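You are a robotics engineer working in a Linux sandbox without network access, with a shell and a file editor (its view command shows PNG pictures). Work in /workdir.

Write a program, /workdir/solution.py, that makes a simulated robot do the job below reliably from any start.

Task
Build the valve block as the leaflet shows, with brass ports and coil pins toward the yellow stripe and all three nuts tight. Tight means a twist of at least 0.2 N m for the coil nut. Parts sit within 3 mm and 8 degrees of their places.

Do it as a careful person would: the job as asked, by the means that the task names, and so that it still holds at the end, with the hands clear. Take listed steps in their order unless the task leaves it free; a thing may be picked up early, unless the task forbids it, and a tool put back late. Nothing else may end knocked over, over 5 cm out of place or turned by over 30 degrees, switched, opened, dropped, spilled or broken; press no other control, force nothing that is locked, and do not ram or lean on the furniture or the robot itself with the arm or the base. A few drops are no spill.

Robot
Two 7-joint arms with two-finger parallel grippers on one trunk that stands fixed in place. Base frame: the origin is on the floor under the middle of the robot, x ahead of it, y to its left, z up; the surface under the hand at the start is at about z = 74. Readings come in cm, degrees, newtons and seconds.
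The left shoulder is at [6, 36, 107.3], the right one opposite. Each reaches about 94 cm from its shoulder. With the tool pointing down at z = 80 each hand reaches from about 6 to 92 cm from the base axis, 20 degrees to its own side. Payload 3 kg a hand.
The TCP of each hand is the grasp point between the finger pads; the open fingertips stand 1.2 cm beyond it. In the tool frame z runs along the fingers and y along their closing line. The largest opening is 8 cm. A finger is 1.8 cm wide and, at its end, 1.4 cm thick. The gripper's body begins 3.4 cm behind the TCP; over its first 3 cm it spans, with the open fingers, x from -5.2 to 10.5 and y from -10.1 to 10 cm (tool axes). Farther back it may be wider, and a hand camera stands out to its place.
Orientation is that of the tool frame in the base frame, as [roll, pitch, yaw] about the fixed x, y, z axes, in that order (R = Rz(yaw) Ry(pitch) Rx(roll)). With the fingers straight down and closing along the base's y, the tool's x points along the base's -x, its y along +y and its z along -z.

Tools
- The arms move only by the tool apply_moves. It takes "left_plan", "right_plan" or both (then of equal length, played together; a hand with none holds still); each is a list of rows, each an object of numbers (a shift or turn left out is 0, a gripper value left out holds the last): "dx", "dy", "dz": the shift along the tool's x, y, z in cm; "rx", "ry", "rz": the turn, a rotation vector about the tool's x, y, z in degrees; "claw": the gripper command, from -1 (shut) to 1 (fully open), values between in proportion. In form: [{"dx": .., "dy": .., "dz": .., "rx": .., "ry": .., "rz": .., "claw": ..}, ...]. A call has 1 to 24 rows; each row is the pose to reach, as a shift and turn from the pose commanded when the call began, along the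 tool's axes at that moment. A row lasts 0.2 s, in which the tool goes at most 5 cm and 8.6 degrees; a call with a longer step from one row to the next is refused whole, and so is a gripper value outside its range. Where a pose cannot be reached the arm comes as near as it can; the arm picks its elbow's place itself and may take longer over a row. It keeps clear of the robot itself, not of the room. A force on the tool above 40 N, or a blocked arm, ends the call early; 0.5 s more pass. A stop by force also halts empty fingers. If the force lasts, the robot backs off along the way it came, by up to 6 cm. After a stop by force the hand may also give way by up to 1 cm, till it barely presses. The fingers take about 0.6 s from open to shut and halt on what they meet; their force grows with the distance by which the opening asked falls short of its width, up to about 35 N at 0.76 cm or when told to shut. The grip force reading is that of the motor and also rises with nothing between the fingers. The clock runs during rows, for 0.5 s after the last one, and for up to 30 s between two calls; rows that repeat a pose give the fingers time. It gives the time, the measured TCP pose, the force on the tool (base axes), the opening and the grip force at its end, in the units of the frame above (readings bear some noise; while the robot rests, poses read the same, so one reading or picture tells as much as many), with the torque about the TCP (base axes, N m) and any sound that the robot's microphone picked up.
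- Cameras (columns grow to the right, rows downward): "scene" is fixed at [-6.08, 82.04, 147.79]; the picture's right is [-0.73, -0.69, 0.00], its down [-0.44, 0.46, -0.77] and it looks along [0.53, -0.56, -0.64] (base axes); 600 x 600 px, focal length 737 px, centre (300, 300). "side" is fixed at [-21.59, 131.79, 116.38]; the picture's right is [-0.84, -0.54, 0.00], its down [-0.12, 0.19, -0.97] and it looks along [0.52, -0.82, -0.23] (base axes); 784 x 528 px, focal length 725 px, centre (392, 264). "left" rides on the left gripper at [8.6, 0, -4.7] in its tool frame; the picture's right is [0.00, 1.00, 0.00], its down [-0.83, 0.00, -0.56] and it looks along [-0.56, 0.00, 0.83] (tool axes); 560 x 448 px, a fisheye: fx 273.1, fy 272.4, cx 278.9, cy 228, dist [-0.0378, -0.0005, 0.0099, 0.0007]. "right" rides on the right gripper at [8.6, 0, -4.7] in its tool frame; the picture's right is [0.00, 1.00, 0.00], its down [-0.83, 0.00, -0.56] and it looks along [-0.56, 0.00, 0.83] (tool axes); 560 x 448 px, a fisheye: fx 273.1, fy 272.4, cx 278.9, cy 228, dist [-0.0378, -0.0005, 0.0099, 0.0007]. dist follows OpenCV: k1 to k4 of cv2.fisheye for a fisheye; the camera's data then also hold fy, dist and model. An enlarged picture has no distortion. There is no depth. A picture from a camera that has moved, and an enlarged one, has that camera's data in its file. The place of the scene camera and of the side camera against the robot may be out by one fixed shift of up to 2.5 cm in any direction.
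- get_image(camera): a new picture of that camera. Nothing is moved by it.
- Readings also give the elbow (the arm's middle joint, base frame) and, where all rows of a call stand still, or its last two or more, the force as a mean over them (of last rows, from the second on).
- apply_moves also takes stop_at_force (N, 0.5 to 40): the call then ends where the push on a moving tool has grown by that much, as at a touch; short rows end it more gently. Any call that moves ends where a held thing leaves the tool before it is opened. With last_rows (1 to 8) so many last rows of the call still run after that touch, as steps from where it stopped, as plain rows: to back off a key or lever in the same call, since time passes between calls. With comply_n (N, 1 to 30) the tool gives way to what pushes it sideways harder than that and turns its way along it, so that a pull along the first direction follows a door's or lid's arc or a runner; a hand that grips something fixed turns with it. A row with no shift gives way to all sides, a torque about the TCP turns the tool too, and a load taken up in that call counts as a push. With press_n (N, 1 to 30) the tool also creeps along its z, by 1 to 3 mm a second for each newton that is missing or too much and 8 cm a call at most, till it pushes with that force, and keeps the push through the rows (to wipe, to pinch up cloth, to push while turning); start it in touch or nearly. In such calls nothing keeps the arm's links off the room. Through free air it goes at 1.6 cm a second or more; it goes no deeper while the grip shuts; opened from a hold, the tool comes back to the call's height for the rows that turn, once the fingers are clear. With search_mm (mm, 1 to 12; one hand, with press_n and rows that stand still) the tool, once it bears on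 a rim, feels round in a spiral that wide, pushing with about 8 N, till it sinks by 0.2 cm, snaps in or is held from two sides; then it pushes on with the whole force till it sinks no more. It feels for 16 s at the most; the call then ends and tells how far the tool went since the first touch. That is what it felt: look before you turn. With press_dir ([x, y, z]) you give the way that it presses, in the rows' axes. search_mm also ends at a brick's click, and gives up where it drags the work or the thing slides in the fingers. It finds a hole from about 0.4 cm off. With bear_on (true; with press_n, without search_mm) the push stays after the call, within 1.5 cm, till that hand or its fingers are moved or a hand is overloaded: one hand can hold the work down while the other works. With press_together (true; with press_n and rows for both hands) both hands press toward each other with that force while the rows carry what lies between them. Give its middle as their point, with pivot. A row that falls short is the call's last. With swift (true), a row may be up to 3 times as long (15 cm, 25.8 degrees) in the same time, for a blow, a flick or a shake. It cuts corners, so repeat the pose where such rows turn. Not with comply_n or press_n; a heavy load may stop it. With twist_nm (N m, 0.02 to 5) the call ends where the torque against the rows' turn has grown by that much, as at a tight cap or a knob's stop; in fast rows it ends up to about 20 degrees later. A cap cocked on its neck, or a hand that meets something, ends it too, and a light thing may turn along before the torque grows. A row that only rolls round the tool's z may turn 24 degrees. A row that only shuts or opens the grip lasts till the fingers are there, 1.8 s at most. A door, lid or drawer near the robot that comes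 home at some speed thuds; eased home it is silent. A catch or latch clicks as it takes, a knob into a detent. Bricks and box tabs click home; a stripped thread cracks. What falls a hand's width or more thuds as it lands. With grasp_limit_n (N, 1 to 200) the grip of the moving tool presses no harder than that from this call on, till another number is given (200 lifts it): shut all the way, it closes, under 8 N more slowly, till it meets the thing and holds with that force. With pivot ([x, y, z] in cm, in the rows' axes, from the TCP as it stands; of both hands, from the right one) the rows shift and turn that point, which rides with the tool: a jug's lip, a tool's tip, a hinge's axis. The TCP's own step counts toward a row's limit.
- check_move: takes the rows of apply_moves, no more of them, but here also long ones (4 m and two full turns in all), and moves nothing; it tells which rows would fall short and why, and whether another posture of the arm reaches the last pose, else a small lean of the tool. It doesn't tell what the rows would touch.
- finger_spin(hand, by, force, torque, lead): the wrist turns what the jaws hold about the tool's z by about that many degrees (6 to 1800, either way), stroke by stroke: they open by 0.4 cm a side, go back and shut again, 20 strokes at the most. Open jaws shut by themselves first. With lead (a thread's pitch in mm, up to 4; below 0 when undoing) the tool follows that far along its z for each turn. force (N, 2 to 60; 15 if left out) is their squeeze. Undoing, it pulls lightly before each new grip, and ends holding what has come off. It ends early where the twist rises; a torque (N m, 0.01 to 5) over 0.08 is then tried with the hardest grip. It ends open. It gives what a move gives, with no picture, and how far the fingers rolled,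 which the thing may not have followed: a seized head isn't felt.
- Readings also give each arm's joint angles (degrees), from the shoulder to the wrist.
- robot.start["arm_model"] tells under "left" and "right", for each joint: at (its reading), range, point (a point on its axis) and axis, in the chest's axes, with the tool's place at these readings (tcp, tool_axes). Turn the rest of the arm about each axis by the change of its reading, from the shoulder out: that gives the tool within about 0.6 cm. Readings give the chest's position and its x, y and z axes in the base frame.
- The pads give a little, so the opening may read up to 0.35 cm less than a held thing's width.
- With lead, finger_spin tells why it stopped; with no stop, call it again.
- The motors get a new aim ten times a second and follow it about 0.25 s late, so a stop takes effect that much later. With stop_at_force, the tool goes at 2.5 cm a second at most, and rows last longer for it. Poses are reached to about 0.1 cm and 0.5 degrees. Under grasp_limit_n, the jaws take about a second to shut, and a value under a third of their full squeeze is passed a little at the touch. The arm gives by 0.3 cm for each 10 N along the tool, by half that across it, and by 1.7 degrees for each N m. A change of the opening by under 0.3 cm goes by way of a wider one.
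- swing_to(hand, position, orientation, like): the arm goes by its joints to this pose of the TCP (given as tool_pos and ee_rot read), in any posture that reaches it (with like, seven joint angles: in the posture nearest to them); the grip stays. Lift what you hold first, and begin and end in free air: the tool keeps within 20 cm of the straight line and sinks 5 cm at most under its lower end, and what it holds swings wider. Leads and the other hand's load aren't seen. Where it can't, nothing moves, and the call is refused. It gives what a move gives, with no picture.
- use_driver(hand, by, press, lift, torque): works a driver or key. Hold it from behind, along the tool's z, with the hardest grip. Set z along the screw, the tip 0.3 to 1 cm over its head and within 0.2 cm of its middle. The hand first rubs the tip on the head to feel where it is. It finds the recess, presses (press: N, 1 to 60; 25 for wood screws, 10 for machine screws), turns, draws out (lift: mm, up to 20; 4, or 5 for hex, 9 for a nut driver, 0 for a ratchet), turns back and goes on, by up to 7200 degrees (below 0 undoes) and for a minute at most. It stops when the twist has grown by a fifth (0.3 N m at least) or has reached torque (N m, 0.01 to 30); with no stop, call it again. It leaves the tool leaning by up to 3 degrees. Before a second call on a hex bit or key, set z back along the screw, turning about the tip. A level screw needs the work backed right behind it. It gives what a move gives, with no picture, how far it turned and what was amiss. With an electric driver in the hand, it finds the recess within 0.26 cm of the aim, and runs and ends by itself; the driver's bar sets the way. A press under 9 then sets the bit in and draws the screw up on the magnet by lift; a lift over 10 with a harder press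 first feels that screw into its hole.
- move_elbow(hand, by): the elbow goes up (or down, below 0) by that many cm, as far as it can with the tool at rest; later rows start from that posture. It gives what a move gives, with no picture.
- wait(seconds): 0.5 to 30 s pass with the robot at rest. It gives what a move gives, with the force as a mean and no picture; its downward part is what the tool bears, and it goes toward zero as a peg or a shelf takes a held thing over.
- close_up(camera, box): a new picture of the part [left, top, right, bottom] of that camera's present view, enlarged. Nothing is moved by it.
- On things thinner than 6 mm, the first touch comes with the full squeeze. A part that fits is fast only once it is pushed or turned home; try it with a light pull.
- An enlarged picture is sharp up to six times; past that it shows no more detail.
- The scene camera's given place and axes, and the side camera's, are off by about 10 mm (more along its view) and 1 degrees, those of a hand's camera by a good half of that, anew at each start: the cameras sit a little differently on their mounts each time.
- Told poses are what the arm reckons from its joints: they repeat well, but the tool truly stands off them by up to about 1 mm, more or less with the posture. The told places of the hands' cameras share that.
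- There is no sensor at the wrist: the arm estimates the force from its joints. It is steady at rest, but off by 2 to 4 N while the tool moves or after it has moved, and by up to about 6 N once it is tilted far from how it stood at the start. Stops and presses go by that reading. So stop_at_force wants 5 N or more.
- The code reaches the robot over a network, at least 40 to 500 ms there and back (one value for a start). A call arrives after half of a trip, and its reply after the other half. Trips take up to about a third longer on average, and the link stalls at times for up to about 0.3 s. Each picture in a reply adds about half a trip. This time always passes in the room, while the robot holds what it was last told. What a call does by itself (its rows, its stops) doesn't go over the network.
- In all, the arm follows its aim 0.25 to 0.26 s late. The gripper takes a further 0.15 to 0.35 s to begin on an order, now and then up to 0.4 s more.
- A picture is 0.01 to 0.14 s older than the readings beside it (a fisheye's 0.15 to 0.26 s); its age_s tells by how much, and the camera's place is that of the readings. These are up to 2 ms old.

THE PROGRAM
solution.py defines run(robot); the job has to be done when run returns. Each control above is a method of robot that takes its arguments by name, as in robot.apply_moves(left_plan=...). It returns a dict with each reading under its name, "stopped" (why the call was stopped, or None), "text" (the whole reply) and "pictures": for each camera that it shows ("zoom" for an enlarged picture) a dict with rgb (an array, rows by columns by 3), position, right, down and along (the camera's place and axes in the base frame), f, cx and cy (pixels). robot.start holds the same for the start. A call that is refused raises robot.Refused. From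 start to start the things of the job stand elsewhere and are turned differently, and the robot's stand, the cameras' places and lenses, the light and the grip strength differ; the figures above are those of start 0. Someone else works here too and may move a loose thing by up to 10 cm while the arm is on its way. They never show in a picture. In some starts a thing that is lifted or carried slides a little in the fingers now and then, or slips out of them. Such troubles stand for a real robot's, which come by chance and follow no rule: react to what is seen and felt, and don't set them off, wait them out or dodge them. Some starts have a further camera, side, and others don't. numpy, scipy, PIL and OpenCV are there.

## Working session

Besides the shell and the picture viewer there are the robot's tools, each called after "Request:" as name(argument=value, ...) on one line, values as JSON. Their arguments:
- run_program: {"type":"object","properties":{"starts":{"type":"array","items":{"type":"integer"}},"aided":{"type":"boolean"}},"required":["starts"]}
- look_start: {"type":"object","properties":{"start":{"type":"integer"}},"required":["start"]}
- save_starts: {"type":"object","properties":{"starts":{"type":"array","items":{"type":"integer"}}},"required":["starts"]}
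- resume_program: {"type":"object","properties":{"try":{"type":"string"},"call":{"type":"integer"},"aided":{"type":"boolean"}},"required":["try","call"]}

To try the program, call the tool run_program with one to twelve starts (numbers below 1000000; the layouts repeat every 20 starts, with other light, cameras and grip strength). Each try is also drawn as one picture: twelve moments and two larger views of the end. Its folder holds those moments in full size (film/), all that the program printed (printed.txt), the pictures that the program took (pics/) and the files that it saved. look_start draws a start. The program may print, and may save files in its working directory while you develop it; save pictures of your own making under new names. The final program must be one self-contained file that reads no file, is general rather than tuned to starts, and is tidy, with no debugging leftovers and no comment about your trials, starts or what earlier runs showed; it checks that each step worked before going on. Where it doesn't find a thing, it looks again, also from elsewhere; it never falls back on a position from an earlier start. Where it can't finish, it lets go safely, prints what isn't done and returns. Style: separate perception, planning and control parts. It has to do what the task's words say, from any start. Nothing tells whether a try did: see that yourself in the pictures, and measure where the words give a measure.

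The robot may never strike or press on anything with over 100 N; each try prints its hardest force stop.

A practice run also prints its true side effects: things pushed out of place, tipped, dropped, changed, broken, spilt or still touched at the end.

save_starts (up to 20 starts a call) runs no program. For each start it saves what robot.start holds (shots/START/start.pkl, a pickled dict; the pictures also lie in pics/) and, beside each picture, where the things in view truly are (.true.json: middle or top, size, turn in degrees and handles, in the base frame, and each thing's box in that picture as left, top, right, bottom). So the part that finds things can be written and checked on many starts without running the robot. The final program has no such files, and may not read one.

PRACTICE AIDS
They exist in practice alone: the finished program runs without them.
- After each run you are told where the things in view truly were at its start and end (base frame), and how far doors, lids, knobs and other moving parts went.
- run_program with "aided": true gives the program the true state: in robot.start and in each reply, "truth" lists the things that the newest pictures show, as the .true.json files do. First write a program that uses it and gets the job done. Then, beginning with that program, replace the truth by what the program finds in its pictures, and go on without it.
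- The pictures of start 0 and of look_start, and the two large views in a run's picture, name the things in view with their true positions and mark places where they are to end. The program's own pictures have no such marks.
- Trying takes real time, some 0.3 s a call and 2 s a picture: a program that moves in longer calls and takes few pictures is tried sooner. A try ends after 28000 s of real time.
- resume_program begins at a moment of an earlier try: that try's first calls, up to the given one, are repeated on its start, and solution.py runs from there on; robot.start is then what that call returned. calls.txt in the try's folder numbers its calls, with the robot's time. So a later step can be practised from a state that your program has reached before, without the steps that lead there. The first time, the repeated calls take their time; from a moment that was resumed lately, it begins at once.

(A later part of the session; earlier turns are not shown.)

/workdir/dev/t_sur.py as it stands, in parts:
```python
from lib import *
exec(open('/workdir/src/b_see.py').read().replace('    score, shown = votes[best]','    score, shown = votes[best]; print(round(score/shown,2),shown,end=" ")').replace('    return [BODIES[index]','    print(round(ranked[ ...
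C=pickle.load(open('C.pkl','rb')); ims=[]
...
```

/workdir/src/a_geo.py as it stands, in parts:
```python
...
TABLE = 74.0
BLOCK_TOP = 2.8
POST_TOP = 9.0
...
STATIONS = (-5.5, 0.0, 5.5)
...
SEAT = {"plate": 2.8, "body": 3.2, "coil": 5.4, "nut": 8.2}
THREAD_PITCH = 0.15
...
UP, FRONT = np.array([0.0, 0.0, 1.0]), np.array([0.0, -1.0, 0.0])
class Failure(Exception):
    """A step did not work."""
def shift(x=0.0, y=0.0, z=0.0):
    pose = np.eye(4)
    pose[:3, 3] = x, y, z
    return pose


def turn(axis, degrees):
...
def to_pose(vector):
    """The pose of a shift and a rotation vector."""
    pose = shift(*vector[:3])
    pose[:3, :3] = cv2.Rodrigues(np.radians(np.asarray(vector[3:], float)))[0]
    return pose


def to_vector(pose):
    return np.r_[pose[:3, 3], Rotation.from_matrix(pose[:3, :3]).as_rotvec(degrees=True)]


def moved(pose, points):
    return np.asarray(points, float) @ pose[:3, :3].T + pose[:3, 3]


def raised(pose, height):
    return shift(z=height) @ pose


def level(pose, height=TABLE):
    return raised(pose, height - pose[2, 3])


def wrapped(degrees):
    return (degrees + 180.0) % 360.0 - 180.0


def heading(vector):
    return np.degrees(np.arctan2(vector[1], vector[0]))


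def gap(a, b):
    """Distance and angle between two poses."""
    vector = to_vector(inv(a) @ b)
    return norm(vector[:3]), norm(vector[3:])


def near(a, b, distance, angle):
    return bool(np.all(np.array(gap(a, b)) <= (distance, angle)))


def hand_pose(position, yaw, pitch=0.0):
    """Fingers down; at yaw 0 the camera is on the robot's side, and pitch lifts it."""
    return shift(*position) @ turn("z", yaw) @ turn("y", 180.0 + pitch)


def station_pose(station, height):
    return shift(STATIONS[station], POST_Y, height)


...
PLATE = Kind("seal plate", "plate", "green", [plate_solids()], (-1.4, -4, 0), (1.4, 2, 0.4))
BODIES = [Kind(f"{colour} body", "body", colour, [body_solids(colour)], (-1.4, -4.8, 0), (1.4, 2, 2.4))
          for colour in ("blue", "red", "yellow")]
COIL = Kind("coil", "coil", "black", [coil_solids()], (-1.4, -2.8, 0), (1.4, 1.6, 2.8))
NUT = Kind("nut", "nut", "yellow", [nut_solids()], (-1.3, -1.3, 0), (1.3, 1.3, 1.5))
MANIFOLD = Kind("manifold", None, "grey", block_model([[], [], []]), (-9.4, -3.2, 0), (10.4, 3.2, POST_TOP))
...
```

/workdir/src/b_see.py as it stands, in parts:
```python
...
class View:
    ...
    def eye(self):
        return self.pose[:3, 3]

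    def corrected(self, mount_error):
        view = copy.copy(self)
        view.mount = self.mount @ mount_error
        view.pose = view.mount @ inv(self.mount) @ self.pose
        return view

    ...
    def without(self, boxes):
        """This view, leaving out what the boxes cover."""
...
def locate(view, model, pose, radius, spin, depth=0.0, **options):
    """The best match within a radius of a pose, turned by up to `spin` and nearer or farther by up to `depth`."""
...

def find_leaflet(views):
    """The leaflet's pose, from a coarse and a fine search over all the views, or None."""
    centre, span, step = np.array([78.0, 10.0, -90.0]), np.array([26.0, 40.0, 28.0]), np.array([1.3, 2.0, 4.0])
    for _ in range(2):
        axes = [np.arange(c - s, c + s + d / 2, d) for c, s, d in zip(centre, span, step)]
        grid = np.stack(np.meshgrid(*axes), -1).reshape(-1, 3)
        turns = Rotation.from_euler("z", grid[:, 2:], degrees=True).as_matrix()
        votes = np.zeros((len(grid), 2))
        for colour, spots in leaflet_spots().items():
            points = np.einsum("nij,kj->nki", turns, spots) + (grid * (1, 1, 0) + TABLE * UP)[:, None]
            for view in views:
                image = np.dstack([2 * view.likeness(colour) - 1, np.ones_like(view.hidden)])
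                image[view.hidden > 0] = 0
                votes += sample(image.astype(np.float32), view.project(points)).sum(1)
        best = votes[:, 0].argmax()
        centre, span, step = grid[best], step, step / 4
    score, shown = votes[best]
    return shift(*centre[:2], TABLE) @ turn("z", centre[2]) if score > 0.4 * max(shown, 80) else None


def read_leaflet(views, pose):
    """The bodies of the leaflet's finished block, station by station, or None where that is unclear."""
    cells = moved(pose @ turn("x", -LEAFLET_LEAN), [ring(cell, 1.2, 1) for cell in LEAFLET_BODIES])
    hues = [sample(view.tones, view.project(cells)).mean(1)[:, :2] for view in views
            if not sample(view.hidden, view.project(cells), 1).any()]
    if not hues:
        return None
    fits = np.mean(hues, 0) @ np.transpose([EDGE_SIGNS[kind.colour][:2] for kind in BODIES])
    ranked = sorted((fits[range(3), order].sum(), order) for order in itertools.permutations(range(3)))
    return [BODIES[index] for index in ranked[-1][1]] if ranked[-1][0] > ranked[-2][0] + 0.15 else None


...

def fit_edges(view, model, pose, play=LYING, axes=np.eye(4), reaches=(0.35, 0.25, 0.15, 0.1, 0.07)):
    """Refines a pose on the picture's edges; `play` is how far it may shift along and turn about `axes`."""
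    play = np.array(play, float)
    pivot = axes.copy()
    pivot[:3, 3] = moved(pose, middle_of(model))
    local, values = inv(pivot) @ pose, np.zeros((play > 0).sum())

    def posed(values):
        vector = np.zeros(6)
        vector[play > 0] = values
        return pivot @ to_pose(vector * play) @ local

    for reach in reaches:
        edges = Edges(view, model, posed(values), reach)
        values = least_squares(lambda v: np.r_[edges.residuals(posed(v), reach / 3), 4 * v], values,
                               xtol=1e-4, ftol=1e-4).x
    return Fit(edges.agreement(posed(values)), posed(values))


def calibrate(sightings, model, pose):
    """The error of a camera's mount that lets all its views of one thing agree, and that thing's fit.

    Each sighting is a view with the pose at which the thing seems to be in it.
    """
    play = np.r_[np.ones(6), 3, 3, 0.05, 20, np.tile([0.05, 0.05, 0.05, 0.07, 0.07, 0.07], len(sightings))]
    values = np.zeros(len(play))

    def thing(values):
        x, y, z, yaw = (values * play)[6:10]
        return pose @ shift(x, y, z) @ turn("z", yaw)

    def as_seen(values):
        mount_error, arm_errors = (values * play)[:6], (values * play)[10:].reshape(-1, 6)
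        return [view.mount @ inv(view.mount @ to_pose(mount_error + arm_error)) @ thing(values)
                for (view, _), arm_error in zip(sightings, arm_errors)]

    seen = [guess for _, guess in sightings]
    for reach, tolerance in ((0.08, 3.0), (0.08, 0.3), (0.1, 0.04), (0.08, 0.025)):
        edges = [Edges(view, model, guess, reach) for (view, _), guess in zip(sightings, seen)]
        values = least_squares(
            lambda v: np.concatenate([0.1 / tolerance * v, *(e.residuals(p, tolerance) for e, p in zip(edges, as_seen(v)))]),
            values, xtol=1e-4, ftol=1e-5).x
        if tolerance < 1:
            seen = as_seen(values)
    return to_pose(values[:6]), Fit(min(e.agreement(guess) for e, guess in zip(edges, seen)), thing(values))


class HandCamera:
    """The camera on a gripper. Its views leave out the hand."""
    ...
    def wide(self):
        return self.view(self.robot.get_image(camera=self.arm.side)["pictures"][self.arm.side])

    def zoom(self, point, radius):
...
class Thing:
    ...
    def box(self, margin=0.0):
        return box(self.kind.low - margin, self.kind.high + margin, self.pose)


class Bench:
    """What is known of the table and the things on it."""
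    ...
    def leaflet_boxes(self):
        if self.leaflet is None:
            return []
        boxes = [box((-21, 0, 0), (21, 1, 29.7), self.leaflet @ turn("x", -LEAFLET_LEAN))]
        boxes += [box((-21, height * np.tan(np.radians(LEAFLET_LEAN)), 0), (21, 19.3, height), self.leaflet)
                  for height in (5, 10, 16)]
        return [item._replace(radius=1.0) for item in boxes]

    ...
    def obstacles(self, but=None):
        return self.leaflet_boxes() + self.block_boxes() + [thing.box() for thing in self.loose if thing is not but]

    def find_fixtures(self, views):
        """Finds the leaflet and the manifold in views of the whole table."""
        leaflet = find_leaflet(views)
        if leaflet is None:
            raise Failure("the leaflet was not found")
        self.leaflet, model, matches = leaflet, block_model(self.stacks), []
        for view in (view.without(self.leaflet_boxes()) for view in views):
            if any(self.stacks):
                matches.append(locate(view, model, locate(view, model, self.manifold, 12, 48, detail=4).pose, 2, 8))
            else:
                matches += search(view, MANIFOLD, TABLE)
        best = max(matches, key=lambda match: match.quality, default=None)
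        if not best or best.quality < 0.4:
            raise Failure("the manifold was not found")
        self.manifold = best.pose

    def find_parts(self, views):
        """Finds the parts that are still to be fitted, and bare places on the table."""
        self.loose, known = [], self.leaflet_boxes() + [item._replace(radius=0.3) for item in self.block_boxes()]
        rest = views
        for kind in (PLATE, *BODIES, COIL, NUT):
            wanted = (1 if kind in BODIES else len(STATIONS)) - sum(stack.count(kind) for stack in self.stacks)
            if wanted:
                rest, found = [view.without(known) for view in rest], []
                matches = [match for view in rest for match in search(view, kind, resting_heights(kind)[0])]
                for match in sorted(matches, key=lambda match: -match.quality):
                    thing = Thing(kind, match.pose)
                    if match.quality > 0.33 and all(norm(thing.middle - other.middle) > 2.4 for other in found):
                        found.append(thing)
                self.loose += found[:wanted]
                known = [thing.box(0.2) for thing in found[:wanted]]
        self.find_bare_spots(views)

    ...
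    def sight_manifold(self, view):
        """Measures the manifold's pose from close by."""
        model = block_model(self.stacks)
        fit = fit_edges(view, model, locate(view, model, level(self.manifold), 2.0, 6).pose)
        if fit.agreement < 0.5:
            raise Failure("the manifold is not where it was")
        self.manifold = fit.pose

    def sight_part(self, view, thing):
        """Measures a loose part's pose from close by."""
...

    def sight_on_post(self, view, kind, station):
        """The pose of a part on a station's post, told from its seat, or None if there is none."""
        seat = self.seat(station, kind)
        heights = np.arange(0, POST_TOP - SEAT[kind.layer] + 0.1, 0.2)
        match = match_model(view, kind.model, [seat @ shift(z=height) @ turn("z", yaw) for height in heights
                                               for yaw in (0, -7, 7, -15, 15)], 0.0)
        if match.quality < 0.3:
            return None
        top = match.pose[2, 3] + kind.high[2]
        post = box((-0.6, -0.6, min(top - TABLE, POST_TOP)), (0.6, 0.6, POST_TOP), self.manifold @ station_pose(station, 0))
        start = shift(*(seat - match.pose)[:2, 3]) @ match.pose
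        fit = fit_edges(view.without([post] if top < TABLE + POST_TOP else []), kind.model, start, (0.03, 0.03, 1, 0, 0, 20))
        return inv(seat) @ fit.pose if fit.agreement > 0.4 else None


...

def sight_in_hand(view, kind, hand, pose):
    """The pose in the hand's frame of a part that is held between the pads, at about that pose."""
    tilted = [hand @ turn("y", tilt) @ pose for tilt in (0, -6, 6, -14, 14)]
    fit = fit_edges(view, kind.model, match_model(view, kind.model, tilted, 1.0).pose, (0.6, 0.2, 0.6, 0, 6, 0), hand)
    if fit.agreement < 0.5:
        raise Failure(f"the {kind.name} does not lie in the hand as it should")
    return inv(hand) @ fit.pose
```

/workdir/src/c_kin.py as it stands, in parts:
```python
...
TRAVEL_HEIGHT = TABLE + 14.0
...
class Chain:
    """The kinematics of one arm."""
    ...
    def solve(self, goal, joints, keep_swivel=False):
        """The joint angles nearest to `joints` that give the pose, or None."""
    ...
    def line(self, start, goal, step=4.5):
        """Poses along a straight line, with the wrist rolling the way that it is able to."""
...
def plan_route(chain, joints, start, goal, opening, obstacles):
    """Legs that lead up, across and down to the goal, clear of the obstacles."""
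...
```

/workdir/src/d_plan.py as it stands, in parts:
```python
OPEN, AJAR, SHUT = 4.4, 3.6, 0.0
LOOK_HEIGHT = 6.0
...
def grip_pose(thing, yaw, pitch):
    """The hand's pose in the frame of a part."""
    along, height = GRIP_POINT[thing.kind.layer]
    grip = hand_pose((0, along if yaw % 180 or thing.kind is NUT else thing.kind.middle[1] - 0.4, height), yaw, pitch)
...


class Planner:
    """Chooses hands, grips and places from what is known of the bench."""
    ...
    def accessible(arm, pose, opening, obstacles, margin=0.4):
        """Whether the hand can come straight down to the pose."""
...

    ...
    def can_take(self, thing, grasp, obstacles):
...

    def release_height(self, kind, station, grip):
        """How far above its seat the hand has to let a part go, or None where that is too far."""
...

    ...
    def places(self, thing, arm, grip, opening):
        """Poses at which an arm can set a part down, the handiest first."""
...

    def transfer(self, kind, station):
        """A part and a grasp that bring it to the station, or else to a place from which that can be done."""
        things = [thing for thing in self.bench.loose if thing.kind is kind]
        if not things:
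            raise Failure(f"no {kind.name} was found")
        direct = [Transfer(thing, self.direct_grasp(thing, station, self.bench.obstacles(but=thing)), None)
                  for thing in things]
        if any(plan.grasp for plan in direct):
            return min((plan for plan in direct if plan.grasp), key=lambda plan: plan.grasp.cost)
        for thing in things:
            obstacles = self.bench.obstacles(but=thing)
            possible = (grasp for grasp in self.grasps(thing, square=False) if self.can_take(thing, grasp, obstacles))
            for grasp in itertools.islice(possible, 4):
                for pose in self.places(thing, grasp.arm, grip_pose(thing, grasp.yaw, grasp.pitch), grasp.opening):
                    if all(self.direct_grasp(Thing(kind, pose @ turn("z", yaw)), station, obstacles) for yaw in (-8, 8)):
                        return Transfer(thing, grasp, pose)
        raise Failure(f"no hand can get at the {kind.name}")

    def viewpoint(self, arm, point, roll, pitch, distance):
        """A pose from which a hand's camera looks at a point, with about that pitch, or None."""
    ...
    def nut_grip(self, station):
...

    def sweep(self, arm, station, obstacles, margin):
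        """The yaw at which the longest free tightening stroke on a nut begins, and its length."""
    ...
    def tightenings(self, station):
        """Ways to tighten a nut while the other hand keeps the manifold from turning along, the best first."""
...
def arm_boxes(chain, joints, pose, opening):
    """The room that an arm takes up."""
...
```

```bash
cd /workdir && cat > src/e_ctl.py <<'E'


# ======================================================================================
# Control
# ======================================================================================

TOUCH = 7.0


class Arm:
    """One arm with its gripper and camera."""

    def __init__(self, robot, side, readings):
        self.robot, self.side, self.readings = robot, side, readings
        self.chain = Chain(robot.start, side)
        self.aim = self.pose
        self.camera = HandCamera(robot, self)
        self.load = None

    def reading(self, name):
        return np.array(self.readings[f"{self.side}_{name}"], float)

    @property
    def pose(self):
        pose = shift(*self.reading("tool_pos"))
        pose[:3, :3] = Rotation.from_euler("xyz", self.reading("ee_rot"), degrees=True).as_matrix()
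        return pose

    @property
    def joints(self):
        return self.reading("joint angles")

    @property
    def width(self):
        return float(self.reading("width"))

    def boxes(self):
        return arm_boxes(self.chain, self.joints, self.pose, self.width)

    def load_boxes(self):
        return [Thing(self.load.kind, self.pose @ self.load.pose).box(0.3)] if self.load else []

    def follow(self, poses, opening=None, **options):
        """Moves through the poses, and tells why it stopped if it did."""
        for first in range(0, len(poses), 21):
            batch = poses[first:first + 21]
            rows = [dict(zip(("dx", "dy", "dz", "rx", "ry", "rz"), to_vector(inv(self.aim) @ pose).round(4).tolist()))
                    for pose in batch]
            if opening is not None:
                rows[0]["claw"] = opening / 4 - 1
            reply = self.robot.apply_moves(**{self.side + "_plan": rows}, **options)
            self.readings.update(reply)
            self.aim = batch[-1]
            if reply["stopped"] or not near(self.aim, self.pose, 0.9, 2.5):
                self.aim = self.pose
                return reply["stopped"] or "it fell short"
        return None

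    def move(self, poses, opening=None, **options):
        stopped = self.follow(poses, opening, **options)
        if stopped:
            raise Failure(f"the {self.side} arm stopped: {stopped}")

    def slide(self, goal, step=2.0, **options):
        self.move(self.chain.line(self.aim, goal, step), **options)

    def rise(self, height):
        if height > self.aim[2, 3]:
            goal = level(self.aim, height)
            self.move([*self.chain.line(self.aim, goal, 1.2), goal])

    def lower(self, height, step=0.5):
        """Goes down to a height or to a touch, and tells how far short of the height it ended."""
        stopped = self.follow(self.chain.line(self.aim, raised(self.aim, height - self.pose[2, 3]), step),
                              stop_at_force=TOUCH)
        self.check_load()
        return self.pose[2, 3] - height if stopped else 0.0

    def settle(self, goal, tolerance=0.04):
        """Moves to a pose close by, and makes up for what the arm falls short."""
        for gain in (1.0, 0.7, 0.7):
            if not near(self.pose, goal, tolerance, 0.5):
                self.slide(self.aim @ to_pose(gain * to_vector(inv(self.pose) @ goal)), 0.8)

    def grip(self, opening):
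        self.follow([self.aim], opening)

    def check_load(self):
        if self.load and self.width < 2.0:
            raise Failure(f"the {self.load.kind.name} slipped from the hand")

    def change_posture(self, goal):
        """Swings the elbow round in small steps while the hand stays."""
        pose, start = self.pose, self.joints
        position, orientation = self.reading("tool_pos").tolist(), self.reading("ee_rot").tolist()
        for between in np.linspace(start, goal, int(abs(goal - start).max() / 20) + 2)[1:]:
            like = self.chain.solve(pose, between)
            if like is not None:
                self.readings.update(self.robot.swing_to(hand=self.side, position=position, orientation=orientation,
                                                         like=like.tolist()))
                self.aim = pose

    def travel(self, goal, obstacles, opening=None):
        width = max(self.width, opening or 0.0)
        for leg in plan_route(self.chain, self.joints, self.aim, goal, width, obstacles):
            if leg.posture is not None:
                self.change_posture(leg.posture)
            self.move([*leg.poses, *(leg.poses[-1:] or [self.aim])], opening)
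        if not near(self.aim, self.pose, 0.25, 0.8):
            self.aim = self.pose
        self.check_load()

    def roll(self, angle, step=22.0, opening=None, **options):
        """Sets the grip, then rolls the hand about its axis."""
        angles = np.linspace(0, angle, int(abs(angle) / step) + 2)
        return self.follow([self.aim @ turn("z", part) for part in angles], opening, **options)
E
cat > src/f_job.py <<'E'


class Job:
    """The steps of building the valve block."""

    PARKING = {"left": hand_pose((42, 50, 108), 0, 12), "right": hand_pose((48, -32, 108), 0, 15)}
    SURVEY = {"left": ((46, 35, -5), (48, 20, 15)), "right": ((48, -19, -5), (48, -5, 15))}
    CALIBRATION = ((-125, 5, 18), (-65, 30, 21), (0, -5, 21), (60, 5, 17), (125, 20, 19))
    ATTEMPTS = 7
    FREE_TURNS = 3.9
    SEATED_TWIST, MOST_TWIST = 0.27, 0.7

    def __init__(self, robot):
        self.robot = robot
        self.troubles = (Failure, robot.Refused)
        readings = dict(robot.start)
        self.arms = [Arm(robot, side, readings) for side in ("left", "right")]
        self.bench = Bench()
        self.planner = Planner(self.bench, self.arms)
        self.surveys = 0
        self.tight = set()

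    # ---- Getting about and looking ----

    def other(self, arm):
        return self.arms[1 - self.arms.index(arm)]

    def go(self, arm, goal, opening=None):
        arm.travel(goal, self.bench.obstacles() + self.other(arm).boxes(), None if arm.load else opening)

    def park(self, arm):
        if not near(arm.pose, self.PARKING[arm.side], 1, 3):
            self.go(arm, self.PARKING[arm.side])

    def work_at(self, arm, goal, opening=None):
        self.park(self.other(arm))
        self.go(arm, goal, opening)

    def look(self, arm):
        return arm.camera.wide().without(arm.load_boxes() + self.other(arm).boxes())

    def survey(self):
        """Views of the whole table, each time from somewhat different places."""
        ahead, aside, yaw = ((0, 0, 0), (7, -4, 15), (-5, 4, -15))[self.surveys % 3]
        self.surveys += 1
        views = {}
        for arm in sorted(self.arms, key=lambda arm: gap(arm.pose, self.PARKING[arm.side])[0], reverse=True):
            views[arm] = []
            stands = [hand_pose((x + ahead, y + aside, 108), yaw, pitch) for x, y, pitch in self.SURVEY[arm.side]]
            for pose in [*stands[::-1], self.PARKING[arm.side]]:
                self.work_at(arm, pose, SHUT)
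                views[arm].append(self.look(arm))
        return views

    def calibrate(self, arm):
        """Finds how the arm's camera sits on its mount, from views all round the manifold."""
        bench, sightings = self.bench, []
        for roll, pitch, distance in self.CALIBRATION:
            middle = moved(bench.manifold, (0, 0, BLOCK_TOP))
            pose = self.planner.viewpoint(arm, middle, roll, pitch, distance)
            if pose is not None:
                self.work_at(arm, pose, OPEN)
                view = arm.camera.zoom(middle, 11)
                fit = sight_bare_manifold(view, bench.manifold)
                if fit.agreement > 0.55:
                    sightings.append((view, fit.pose))
        if len(sightings) < 3:
            raise Failure("the manifold was not seen well enough")
        error, fit = calibrate(sightings, MANIFOLD.model, upright(sightings[0][1]))
        if fit.agreement < 0.5:
            raise Failure("the views of the manifold do not agree")
        arm.camera.error, bench.manifold = arm.camera.error @ error, fit.pose
        return error

    def get_ready(self):
        """Finds everything, and returns the bodies in the order that the leaflet shows."""
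        views = self.survey()
        self.bench.find_fixtures(sum(views.values(), []))
        errors = {arm: self.calibrate(arm) for arm in self.arms[::-1]}
        views = [view.corrected(errors[arm]) for arm in self.arms for view in views[arm]]
        self.bench.leaflet = find_leaflet(views)
        self.bench.find_parts(views)
        return read_leaflet(views, self.bench.leaflet)

    def take_stock(self):
        views = sum(self.survey().values(), [])
        self.bench.find_fixtures(views)
        self.bench.find_parts(views)

    def check_station(self, arm, kind, station):
        """Looks from where the hand is; tells where such a part sits on that post, if one does."""
        self.bench.sight_manifold(self.look(arm).without([Thing(kind, self.bench.seat(station, kind)).box(0.3)]))
        view = arm.camera.zoom(moved(self.bench.seat(station, kind), kind.middle), 6)
        return self.bench.sight_on_post(view, kind, station)

    def visit_station(self, kind, station):
        """Goes to look at a station; tells where such a part sits on its post, if one does."""
        above = self.bench.manifold @ station_pose(station, POST_TOP + 4)
        for yaw, arm in itertools.product((90, 270), self.arms):
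            if self.planner.accessible(arm, above @ hand_pose((0, 0, 0), yaw), OPEN, self.bench.obstacles(), 1.0):
                self.work_at(arm, above @ hand_pose((0, 0, 0), yaw), OPEN)
                return self.check_station(arm, kind, station)
        raise Failure("no hand can get over the manifold")

    # ---- Moving parts ----

    def take(self, thing, grasp):
        """Picks a part up; returns the change that its pose in the hand shows from then on."""
        arm = grasp.arm
        pose = thing.pose @ grip_pose(thing, grasp.yaw + grasp.twist, grasp.pitch)
        arm.settle(raised(pose, 2.5), 0.08)
        if arm.lower(pose[2, 3]) > 0.3:
            raise Failure(f"the fingers met something beside the {thing.kind.name}")
        arm.grip(SHUT)
        if arm.width < 2.0:
            raise Failure(f"the fingers missed the {thing.kind.name}")
        held, planned = inv(arm.pose) @ thing.pose, inv(grip_pose(thing, grasp.yaw, grasp.pitch))
        if not grasp.twist:
            planned[[0, 2], 3] = held[[0, 2], 3]
        arm.load = Thing(thing.kind, planned)

    def see_load(self, arm):
        """The pose in the hand at which the held part shows."""
        view = arm.camera.zoom(moved(arm.pose, arm.load.middle), 4.0)
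        return sight_in_hand(view, arm.load.kind, arm.pose, arm.load.pose)

    def let_go(self, arm, opening):
        arm.grip(opening)
        arm.load = None
        arm.rise(TRAVEL_HEIGHT - 1)

    def set_down(self, arm, pose):
        goal = pose @ inv(arm.load.pose)
        self.work_at(arm, raised(goal, 3))
        arm.lower(goal[2, 3], 0.3)
        self.let_go(arm, min(8.0, arm.width + 1.6))

    def fetch(self, kind, station):
        """Picks up a part in a grip that suits the station; returns the arm and the part as it shows in its hand."""
        for _ in range(6):
            thing, grasp, relay = self.planner.transfer(kind, station)
            arm, expected = grasp.arm, thing.pose
            self.planner.setbacks.append((kind, arm, grasp.yaw))
            pose = thing.pose @ grip_pose(thing, grasp.yaw + grasp.twist, grasp.pitch)
            self.work_at(arm, raised(pose, LOOK_HEIGHT), grasp.opening)
            self.bench.sight_part(arm.camera.zoom(thing.middle, 6.5), thing)
            if near(thing.pose, expected, 1.6, 8) and self.planner.can_take(thing, grasp, self.bench.obstacles(but=thing)):
                self.take(thing, grasp)
                if relay is None:
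                    self.bench.loose.remove(thing)
                    return arm, self.see_load(arm)
                self.bench.loose.remove(thing)
                arm.rise(TRAVEL_HEIGHT)
                self.set_down(arm, relay)
                self.bench.loose.append(Thing(kind, relay))
            self.planner.setbacks.pop()
        raise Failure(f"no good grip on a {kind.name} was found")

    def carry_to_post(self, kind, station):
        """Brings a part to just over its post; returns the arm, and its pose for the part on its seat."""
        arm, first_seen = self.fetch(kind, station)
        over = POST_TOP - SEAT[kind.layer]
        arm.rise(TRAVEL_HEIGHT)
        self.go(arm, raised(self.bench.seat(station, kind) @ inv(arm.load.pose), over + 2.0))
        self.bench.sight_manifold(self.look(arm))
        arm.load.pose = self.see_load(arm) @ inv(first_seen) @ arm.load.pose
        seat = self.bench.seat(station, kind)
        if self.planner.release_height(kind, station, inv(arm.load.pose)) is None:
            raise Failure(f"the {kind.name} has slid too far in the fingers")
        arm.settle(raised(seat @ inv(arm.load.pose), over + 0.5))
        return arm, seat @ inv(arm.load.pose)

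    def slide_on(self, kind, station):
        """Slides a plate, body or coil down its post."""
        arm, seated = self.carry_to_post(kind, station)
        bottom = seated[2, 3] + self.planner.release_height(kind, station, inv(arm.load.pose))
        for yaw in (2.5, -5.0, 2.5, None):
            short = arm.lower(bottom, 0.3)
            if short < 0.25:
                break
            if yaw is None or short > POST_TOP - SEAT[kind.layer] - 1.5:
                raise Failure(f"the {kind.name} caught on its way down the post")
            axis = self.bench.seat(station, kind)
            arm.slide(raised(axis @ turn("z", yaw) @ inv(axis) @ arm.aim, 0.4), 0.3)
        self.let_go(arm, AJAR)
        return arm

    # ---- Nuts ----

    def screw_on(self, station):
        """Starts a nut on its thread and runs it down to a turn or so short of the coil."""
        arm, seated = self.carry_to_post(NUT, station)
        on_tip = seated[2, 3] + POST_TOP - SEAT["nut"]
        if not 0 < arm.lower(on_tip - 0.5, 0.06) < 0.9:
            raise Failure("the nut did not meet the tip of its post")
        axis = self.bench.seat(station, NUT)
        start = raised(arm.aim, -0.1)
        arm.move([axis @ shift(z=-THREAD_PITCH * angle / 360) @ turn("z", -angle) @ inv(axis) @ start
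                  for angle in np.linspace(8, 168, 21)])
        arm.grip(AJAR)
        arm.load, turned = None, 168.0
        first_yaw, stroke = self.planner.sweep(arm, station, self.bench.leaflet_boxes(), 0.5)
        if stroke < 60:
            raise Failure("there is no room to turn the nut")
        point = self.planner.nut_grip(station) + (POST_TOP - SEAT["nut"] - THREAD_PITCH * turned / 360) * UP
        arm.settle(hand_pose(point, first_yaw), 0.06)
        while turned < self.FREE_TURNS * 360 - 1:
            angle = min(stroke, self.FREE_TURNS * 360 - turned)
            arm.slide(raised(arm.aim, -THREAD_PITCH * angle / 360))
            if arm.roll(angle, opening=SHUT) or arm.width < 2.0:
                raise Failure("the nut did not run down its thread")
            arm.roll(-angle, opening=AJAR)
            turned += angle
        arm.rise(TRAVEL_HEIGHT)
        return arm

    def turn_until_tight(self, plan, station):
        """Turns a nut until two strokes running meet the wanted twist, then draws it up as far as the pads hold."""
        arm, start = plan.turner, hand_pose(self.planner.nut_grip(station) + 0.05 * UP, plan.first_yaw)

        def stroke(twist):
            arm.settle(start, 0.1)
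            arm.grip(SHUT)
            if arm.width < 2.0:
                raise Failure("the nut is not on its post")
            stopped = arm.roll(min(plan.stroke, 80), 4.1, twist_nm=twist)
            angle = gap(start, arm.pose)[1]
            arm.grip(AJAR)
            if stopped and "twist" not in stopped and "torque" not in stopped:
                raise Failure(f"the turning hand stopped: {stopped}")
            return angle, bool(stopped)

        turned, stops = 0.0, 0
        while stops < 2:
            angle, stopped = stroke(self.SEATED_TWIST)
            turned, stops = turned + angle, stops + 1 if stopped else 0
            if turned > 1100:
                raise Failure("the nut does not get tight")
        for _ in range(int(np.ceil(120 / min(plan.stroke, 80)))):
            stroke(self.MOST_TWIST)

    def tighten(self, plan, station):
        bench, turner, holder = self.bench, plan.turner, plan.holder
        self.work_at(holder, bench.manifold @ plan.path[0], plan.opening)
        path = [bench.manifold @ step for step in plan.path]
        holder.settle(path[0], 0.1)
        way_in = [holder.aim @ inv(path[0]) @ pose for a, b in zip(path, path[1:]) for pose in holder.chain.line(a, b, 0.7)]
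        entry = hand_pose(self.planner.nut_grip(station) + 0.3 * UP, plan.first_yaw - plan.stroke / 2)
        try:
            holder.move(way_in, stop_at_force=TOUCH + 3)
            holder.grip(SHUT)
            self.go(turner, raised(entry, 3.5), AJAR)
            bench.sight_manifold(self.look(turner))
            entry = hand_pose(self.planner.nut_grip(station) + 0.3 * UP, plan.first_yaw - plan.stroke / 2)
            turner.settle(raised(entry, 1.8), 0.06)
            if turner.lower(entry[2, 3]):
                raise Failure("the fingers met something beside the nut")
            self.turn_until_tight(plan, station)
            turner.slide(entry)
            turner.rise(entry[2, 3] + 3.5)
            bench.sight_manifold(self.look(turner))
            self.tight.add(station)
        finally:
            turner.grip(AJAR)
            self.park(turner)
            holder.grip(plan.opening)
            nearest = min(range(len(way_in)), key=lambda index: gap(way_in[index], holder.aim)[0])
            holder.follow(way_in[nearest::-1])

    # ---- The whole job ----

    def recover(self):
        """Draws the hands back, looks at the whole table again and sets down what is still held."""
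        for arm in self.arms:
            if arm.width < 2.0:
                arm.load = None
            if not arm.load and arm.pose[2, 3] < TRAVEL_HEIGHT - 2:
                arm.grip(max(AJAR, arm.width))
            arm.rise(TRAVEL_HEIGHT)
        self.take_stock()
        for arm in self.arms:
            if arm.load:
                thing = Thing(arm.load.kind, arm.pose @ arm.load.pose)
                place = next(self.planner.places(thing, arm, inv(arm.load.pose), arm.width + 1.6), None)
                if place is None:
                    raise Failure(f"there is no room to set the {thing.kind.name} down")
                self.set_down(arm, place)
                self.bench.loose.append(Thing(thing.kind, place))

    def fit(self, kind, station):
        for attempt in range(self.ATTEMPTS):
            try:
                place = None
                if attempt:
                    self.recover()
                    place = self.visit_station(kind, station)
                if place is None:
                    arm = self.screw_on(station) if kind is NUT else self.slide_on(kind, station)
                    place = self.check_station(arm, kind, station)
                if place is None or not near(place, np.eye(4), 0.45 if kind is NUT else 0.2, 180 if kind is NUT else 6):
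                    raise Failure(f"the {kind.name} is not on its seat")
                self.bench.stacks[station].append(kind)
                self.planner.setbacks.clear()
                return
            except self.troubles as trouble:
                print(f"Station {station + 1}: {trouble}.")
        raise Failure(f"the {kind.name} could not be fitted on station {station + 1}")

    def build(self):
        for attempt in range(3):
            try:
                bodies = self.get_ready()
                break
            except self.troubles as trouble:
                print(f"Looking again: {trouble}.")
        else:
            raise Failure("the things of the job were not found")
        for layer in ([PLATE] * 3, bodies, [COIL] * 3, [NUT] * 3):
            for station, kind in enumerate(layer):
                self.fit(kind, station)
        for station in range(len(STATIONS)):
            for plan in itertools.islice(self.planner.tightenings(station), 0, 12, 3):
                try:
                    self.tighten(plan, station)
                    break
                except self.troubles as trouble:
                    print(f"Tightening nut {station + 1}: {trouble}.")

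    def finish(self):
        for arm in self.arms:
            self.park(arm)


def run(robot):
    job = Job(robot)
    try:
        job.build()
    except job.troubles as trouble:
        print(f"Giving up: {trouble}.")
    job.finish()
E
python3 - <<'E'
s=open('/workdir/src/b_see.py').read()
s=s.replace('''    return shift(*centre[:2], TABLE) @ turn("z", centre[2]) if score > 0.4 * max(shown, 80) else None
''','''    if score < 0.5 * max(shown, 80):
        raise Failure("the leaflet was not found")
    return shift(*centre[:2], TABLE) @ turn("z", centre[2])
''').replace("over all the views, or None.","over all the views.").replace(", or None where that is unclear.",".")
s=s.replace('''    if not hues:
        return None
''','''    if not hues:
        raise Failure("the leaflet's picture is hidden")
''').replace('''    return [BODIES[index] for index in ranked[-1][1]] if ranked[-1][0] > ranked[-2][0] + 0.15 else None
''','''    if ranked[-1][0] < ranked[-2][0] + 0.15:
        raise Failure("the leaflet's colours are unclear")
    return [BODIES[index] for index in ranked[-1][1]]
''').replace('''        leaflet = find_leaflet(views)
        if leaflet is None:
            raise Failure("the leaflet was not found")
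        self.leaflet, model, matches = leaflet,''','''        self.leaflet, model, matches = find_leaflet(views),''')
s=s.replace('''def sight_in_hand''','''def sight_bare_manifold(view, pose):
    """Where the manifold, which may lie either way round, seems to be to a camera that is not calibrated."""
    match = max((locate(view, MANIFOLD.model, pose @ turn("z", yaw), 3.5, 4, depth=2, detail=7) for yaw in (0, 180)),
                key=lambda match: match.score)
    return fit_edges(view, MANIFOLD.model, match.pose, (2, 2, 2, 2, 2, 20))


def sight_in_hand''')
open('/workdir/src/b_see.py','w').write(s)
s=open('/workdir/src/a_geo.py').read()
s=s.replace('''def wrapped(''','''def upright(pose):
    return shift(*pose[:2, 3], TABLE) @ turn("z", heading(pose[:3, 0]))


def wrapped(''')
open('/workdir/src/a_geo.py','w').write(s)
E
cat > dev/hooks.py <<'E'


# ---------------- dev hooks ----------------
import pickle, time, traceback, builtins
np.set_printoptions(precision=2, suppress=True, linewidth=200)
_LOG = open('log.txt', 'w'); _S = dict(n=0, clock=0, truth={}, calls=0)
def log(*a): builtins.print(f"[{_S['clock']:.0f}s c{_S['calls']} p{_S['n']}]", *a, file=_LOG, flush=True)
def print(*a): builtins.print(f"[c{_S['calls']}]", *[str(x)[:170] for x in a]); log('PRINT', *a)
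def _fmt(x):
    if isinstance(x, np.ndarray) and x.shape == (4, 4): return str(to_vector(x))
    if isinstance(x, Fit): return f'agree {x.agreement:.2f} {_fmt(x.pose)}'
    if isinstance(x, Arm): return x.side
    if isinstance(x, Kind): return x.name
    if isinstance(x, Thing): return f'{x.kind.name}@{_fmt(x.pose)}'
    if isinstance(x, Tightening): return f'{x.turner.side} {x.first_yaw:.0f} {x.stroke} {_fmt(x.path[-1])} {x.opening}'
    if isinstance(x, (tuple, list)): return '(' + ', '.join(_fmt(y) for y in x[:14]) + ')'
    if isinstance(x, (float, np.floating)): return f'{x:.2f}'
    if isinstance(x, (View, Job, Bench, Planner)): return ''
    return str(x)[:100]
def _wrap(owner, name, args=True, after=None):
    f = owner[name] if isinstance(owner, dict) else getattr(owner, name)
    def g(*a, **k):
        try: r = f(*a, **k)
        except Exception as e: log(name, 'RAISED', repr(e)[:200]); raise
        log(name, *(map(_fmt, a) if args else ()), '->', _fmt(r), after(a, r) if after else ''); return r
    owner.__setitem__(name, g) if isinstance(owner, dict) else setattr(owner, name, g)
for _n in ('fit_edges', 'calibrate', 'find_leaflet', 'read_leaflet', 'sight_in_hand'): _wrap(globals(), _n, False)
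_wrap(Bench, 'find_parts', False, lambda a, r: _fmt(a[0].loose)); _wrap(Bench, 'find_fixtures', False, lambda a, r: _fmt(a[0].manifold))
_wrap(Bench, 'sight_on_post'); _wrap(Planner, 'transfer'); _wrap(Arm, 'change_posture', True, lambda a, r: a[0].joints)
for _n in ('lower', 'roll'): _wrap(Arm, _n, True, lambda a, r: f"at {a[0].pose[:3, 3]} {a[0].reading('ee_rot')[2]} F {a[0].reading('ft_force')} T {a[0].reading('wrist_torque')[2]} w {a[0].width} g {a[0].reading('finger_force')}")
for _n in ('take', 'set_down', 'tighten', 'fit', 'recover'): _wrap(Job, _n)
_view = HandCamera.view
def _v(self, picture):
    _S['n'] += 1; p = {k: v for k, v in picture.items() if k != 'rgb'}; b = _S['job'].bench
    cv2.imwrite(f"v{_S['n']}.jpg", picture['rgb'][..., ::-1], [cv2.IMWRITE_JPEG_QUALITY, 97, cv2.IMWRITE_JPEG_SAMPLING_FACTOR, cv2.IMWRITE_JPEG_SAMPLING_FACTOR_444])
    pickle.dump(dict(pic=p, tool=self.arm.pose, told=self.told_mount, error=self.error, hue=self.table_hue, width=self.arm.width, side=self.arm.side,
        manifold=b.manifold, leaflet=b.leaflet, stacks=[[k.name for k in s] for s in b.stacks], loose=[(t.kind.name, t.pose) for t in b.loose],
        load=self.arm.load and (self.arm.load.kind.name, self.arm.load.pose), truth=_S['truth'], other=[tuple(x) for x in _S['job'].other(self.arm).boxes()]), open(f"v{_S['n']}.pkl", 'wb'))
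    return _view(self, picture)
HandCamera.view = _v
_init = Job.__init__
def _i(self, robot): _S['job'] = self; _init(self, robot)
Job.__init__ = _i
class _Spy:
    def __init__(s, r): s.r = r; s.start = r.start; s.Refused = r.Refused
    def __getattr__(s, n):
        def g(**k):
            _S['calls'] += 1; r = getattr(s.r, n)(**k); _S['clock'] = r.get('clock', _S['clock'])
            if r.get('truth'): _S['truth'] = r['truth']
            if r.get('stopped'): log('STOPPED', r['stopped'][:200])
            for key in r:
                if 'sound' in key or 'heard' in key: log('SOUND', key, r[key])
            return r
        return g
_run = run
def run(robot):
    t = time.time()
    try: _run(_Spy(robot))
    except Exception: builtins.print(traceback.format_exc()[-900:]); log(traceback.format_exc())
    j = _S['job']; builtins.print('END', [len(s) for s in j.bench.stacks], j.tight, f"{time.time() - t:.0f}s real")
E
cat > dev/build.sh <<'E'
cd /workdir; cat src/a_geo.py src/b_see.py src/c_kin.py src/d_plan.py src/e_ctl.py src/f_job.py > solution.py
[ "$1" = final ] || cat dev/hooks.py $1 >> solution.py
python3 -m py_compile solution.py; wc -l solution.py
E
sh dev/build.sh
```

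```text
1711 solution.py
```

Request:
run_program(starts=[21], aided=true)

```text
start 21: the program ran to its end; ended at 1319 s after 591 calls; force stops 0; side effects: none; picture: runs/016_start21/film.png
truly, at the start (base frame, cm): valve manifold middle [42.2, 18.6, 78.5], turned -39.0 degrees; seal plate middle [48.3, 45.2, 75.6], turned -111.0 degrees; valve body middle [55.5, 37.2, 75.2], turned -174.0 degrees; solenoid coil middle [38.2, -15.1, 75.4], turned 124.0 degrees; seal plate middle [46.0, 39.4, 75.6], turned -111.0 degrees; valve body middle [51.8, 55.2, 75.2], turned 27.0 degrees; solenoid coil middle [28.3, -5.5, 75.4], turned 178.0 degrees; seal plate middle [43.8, 33.6, 75.6], turned -111.0 degrees; valve body middle [58.7, 19.6, 75.2], turned 82.0 degrees; solenoid coil middle [63.9, -26.1, 75.4], turned -126.0 degrees; coil nut middle [59.7, 12.0, 74.7], turned 73.0 degrees; coil nut middle [44.0, 6.4, 74.7], turned -151.0 degrees; coil nut middle [38.7, 5.1, 74.7], turned 12.0 degrees; leaflet middle [78.7, 22.4, 87.3], turned -90.0 degrees; seal rest middle [46.0, 39.4, 74.7], turned -111.0 degrees
truly, at the end (base frame, cm): valve manifold middle [41.9, 18.4, 78.5], turned -40.0 degrees; seal plate middle [45.7, 15.3, 77.0], turned -39.0 degrees; valve body middle [37.0, 22.0, 78.4], turned -39.0 degrees; solenoid coil middle [41.7, 19.1, 80.8], turned -40.0 degrees; seal plate middle [37.2, 22.3, 77.0], turned -39.0 degrees; valve body middle [41.3, 18.5, 78.4], turned -39.0 degrees; solenoid coil middle [46.0, 15.5, 80.8], turned -39.0 degrees; seal plate middle [41.5, 18.7, 77.0], turned -40.0 degrees; valve body middle [45.5, 15.0, 78.4], turned -40.0 degrees; solenoid coil middle [37.6, 22.6, 80.8], turned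 -40.0 degrees; coil nut middle [37.9, 23.1, 83.1], turned 74.0 degrees; coil nut middle [42.1, 19.5, 83.6], turned -7.0 degrees; coil nut middle [38.7, 5.1, 74.7], turned 12.0 degrees; seal rest middle [46.0, 39.4, 74.7], turned -111.0 degrees; leaflet middle [78.7, 22.4, 87.3], turned -90.0 degrees
[c168] Station 3: the yellow body caught on its way down the post.
[c212] Station 3: the yellow body caught on its way down the post.
[c268] Station 3: the yellow body is not on its seat.
[c304] Station 1: the right arm stopped: stopped in row 19 (right hand): the arm was blocked (forearm on something outside); the commanded pose is now the measured one.
[c385] Station 3: the fingers missed the coil.
[c434] Station 3: the coil caught on its way down the post.
[c465] Station 3: the coil is not where it was.
[c589] Station 2: the left arm stopped: it fell short.
[c591] Station 2: no clear way for the arm.
[c591] Station 2: no clear way for the arm.
[c591] Station 2: no clear way for the arm.
[c591] Station 2: no clear way for the arm.
[c591] Station 2: no clear way for the arm.
[c591] Station 2: no clear way for the arm.
[c591] Giving up: the nut could not be fitted on station 2.
         ~~~~^^^^^^^^^^^^^
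  File "solution.py", line 1651, in run
    job.finish()
    ~~~~~~~~~~^^
  File "solution.py", line 1642, in finish
    self.park(arm)
    ~~~~~~~~~^^^^^
  File "solution.py", line 1344, in park
    self.go(arm, self.PARKING[arm.side])
    ~~~~~~~^^^^^^^^^^^^^^^^^^^^^^^^^^^^^
  File "solution.py", line 1340, in go
    arm.travel(goal, self.bench.obstacles() + self.other(arm).boxes(), None if arm.load else opening)
    ~~~~~~~~~~^^^^^^^^^^^^^^^^^^^^^^^^^^^^^^^^^^^^^^^^^^^^^^^^^^^^^^^^^^^^^^^^^^^^^^^^^^^^^^^^^^^^^^^
  File "solution.py", line 1300, in travel
    for leg in plan_route(self.chain, self.joints, self.aim, goal, width, obstacles):
               ~~~~~~~~~~^^^^^^^^^^^^^^^^^^^^^^^^^^^^^^^^^^^^^^^^^^^^^^^^^^^^^^^^^^^
  File "solution.py", line 1006, in plan_route
    raise Failure("no clear way for the arm")
<run_path>.Failure: no clear way for the arm

END [4, 3, 3] set() 1594s real
```

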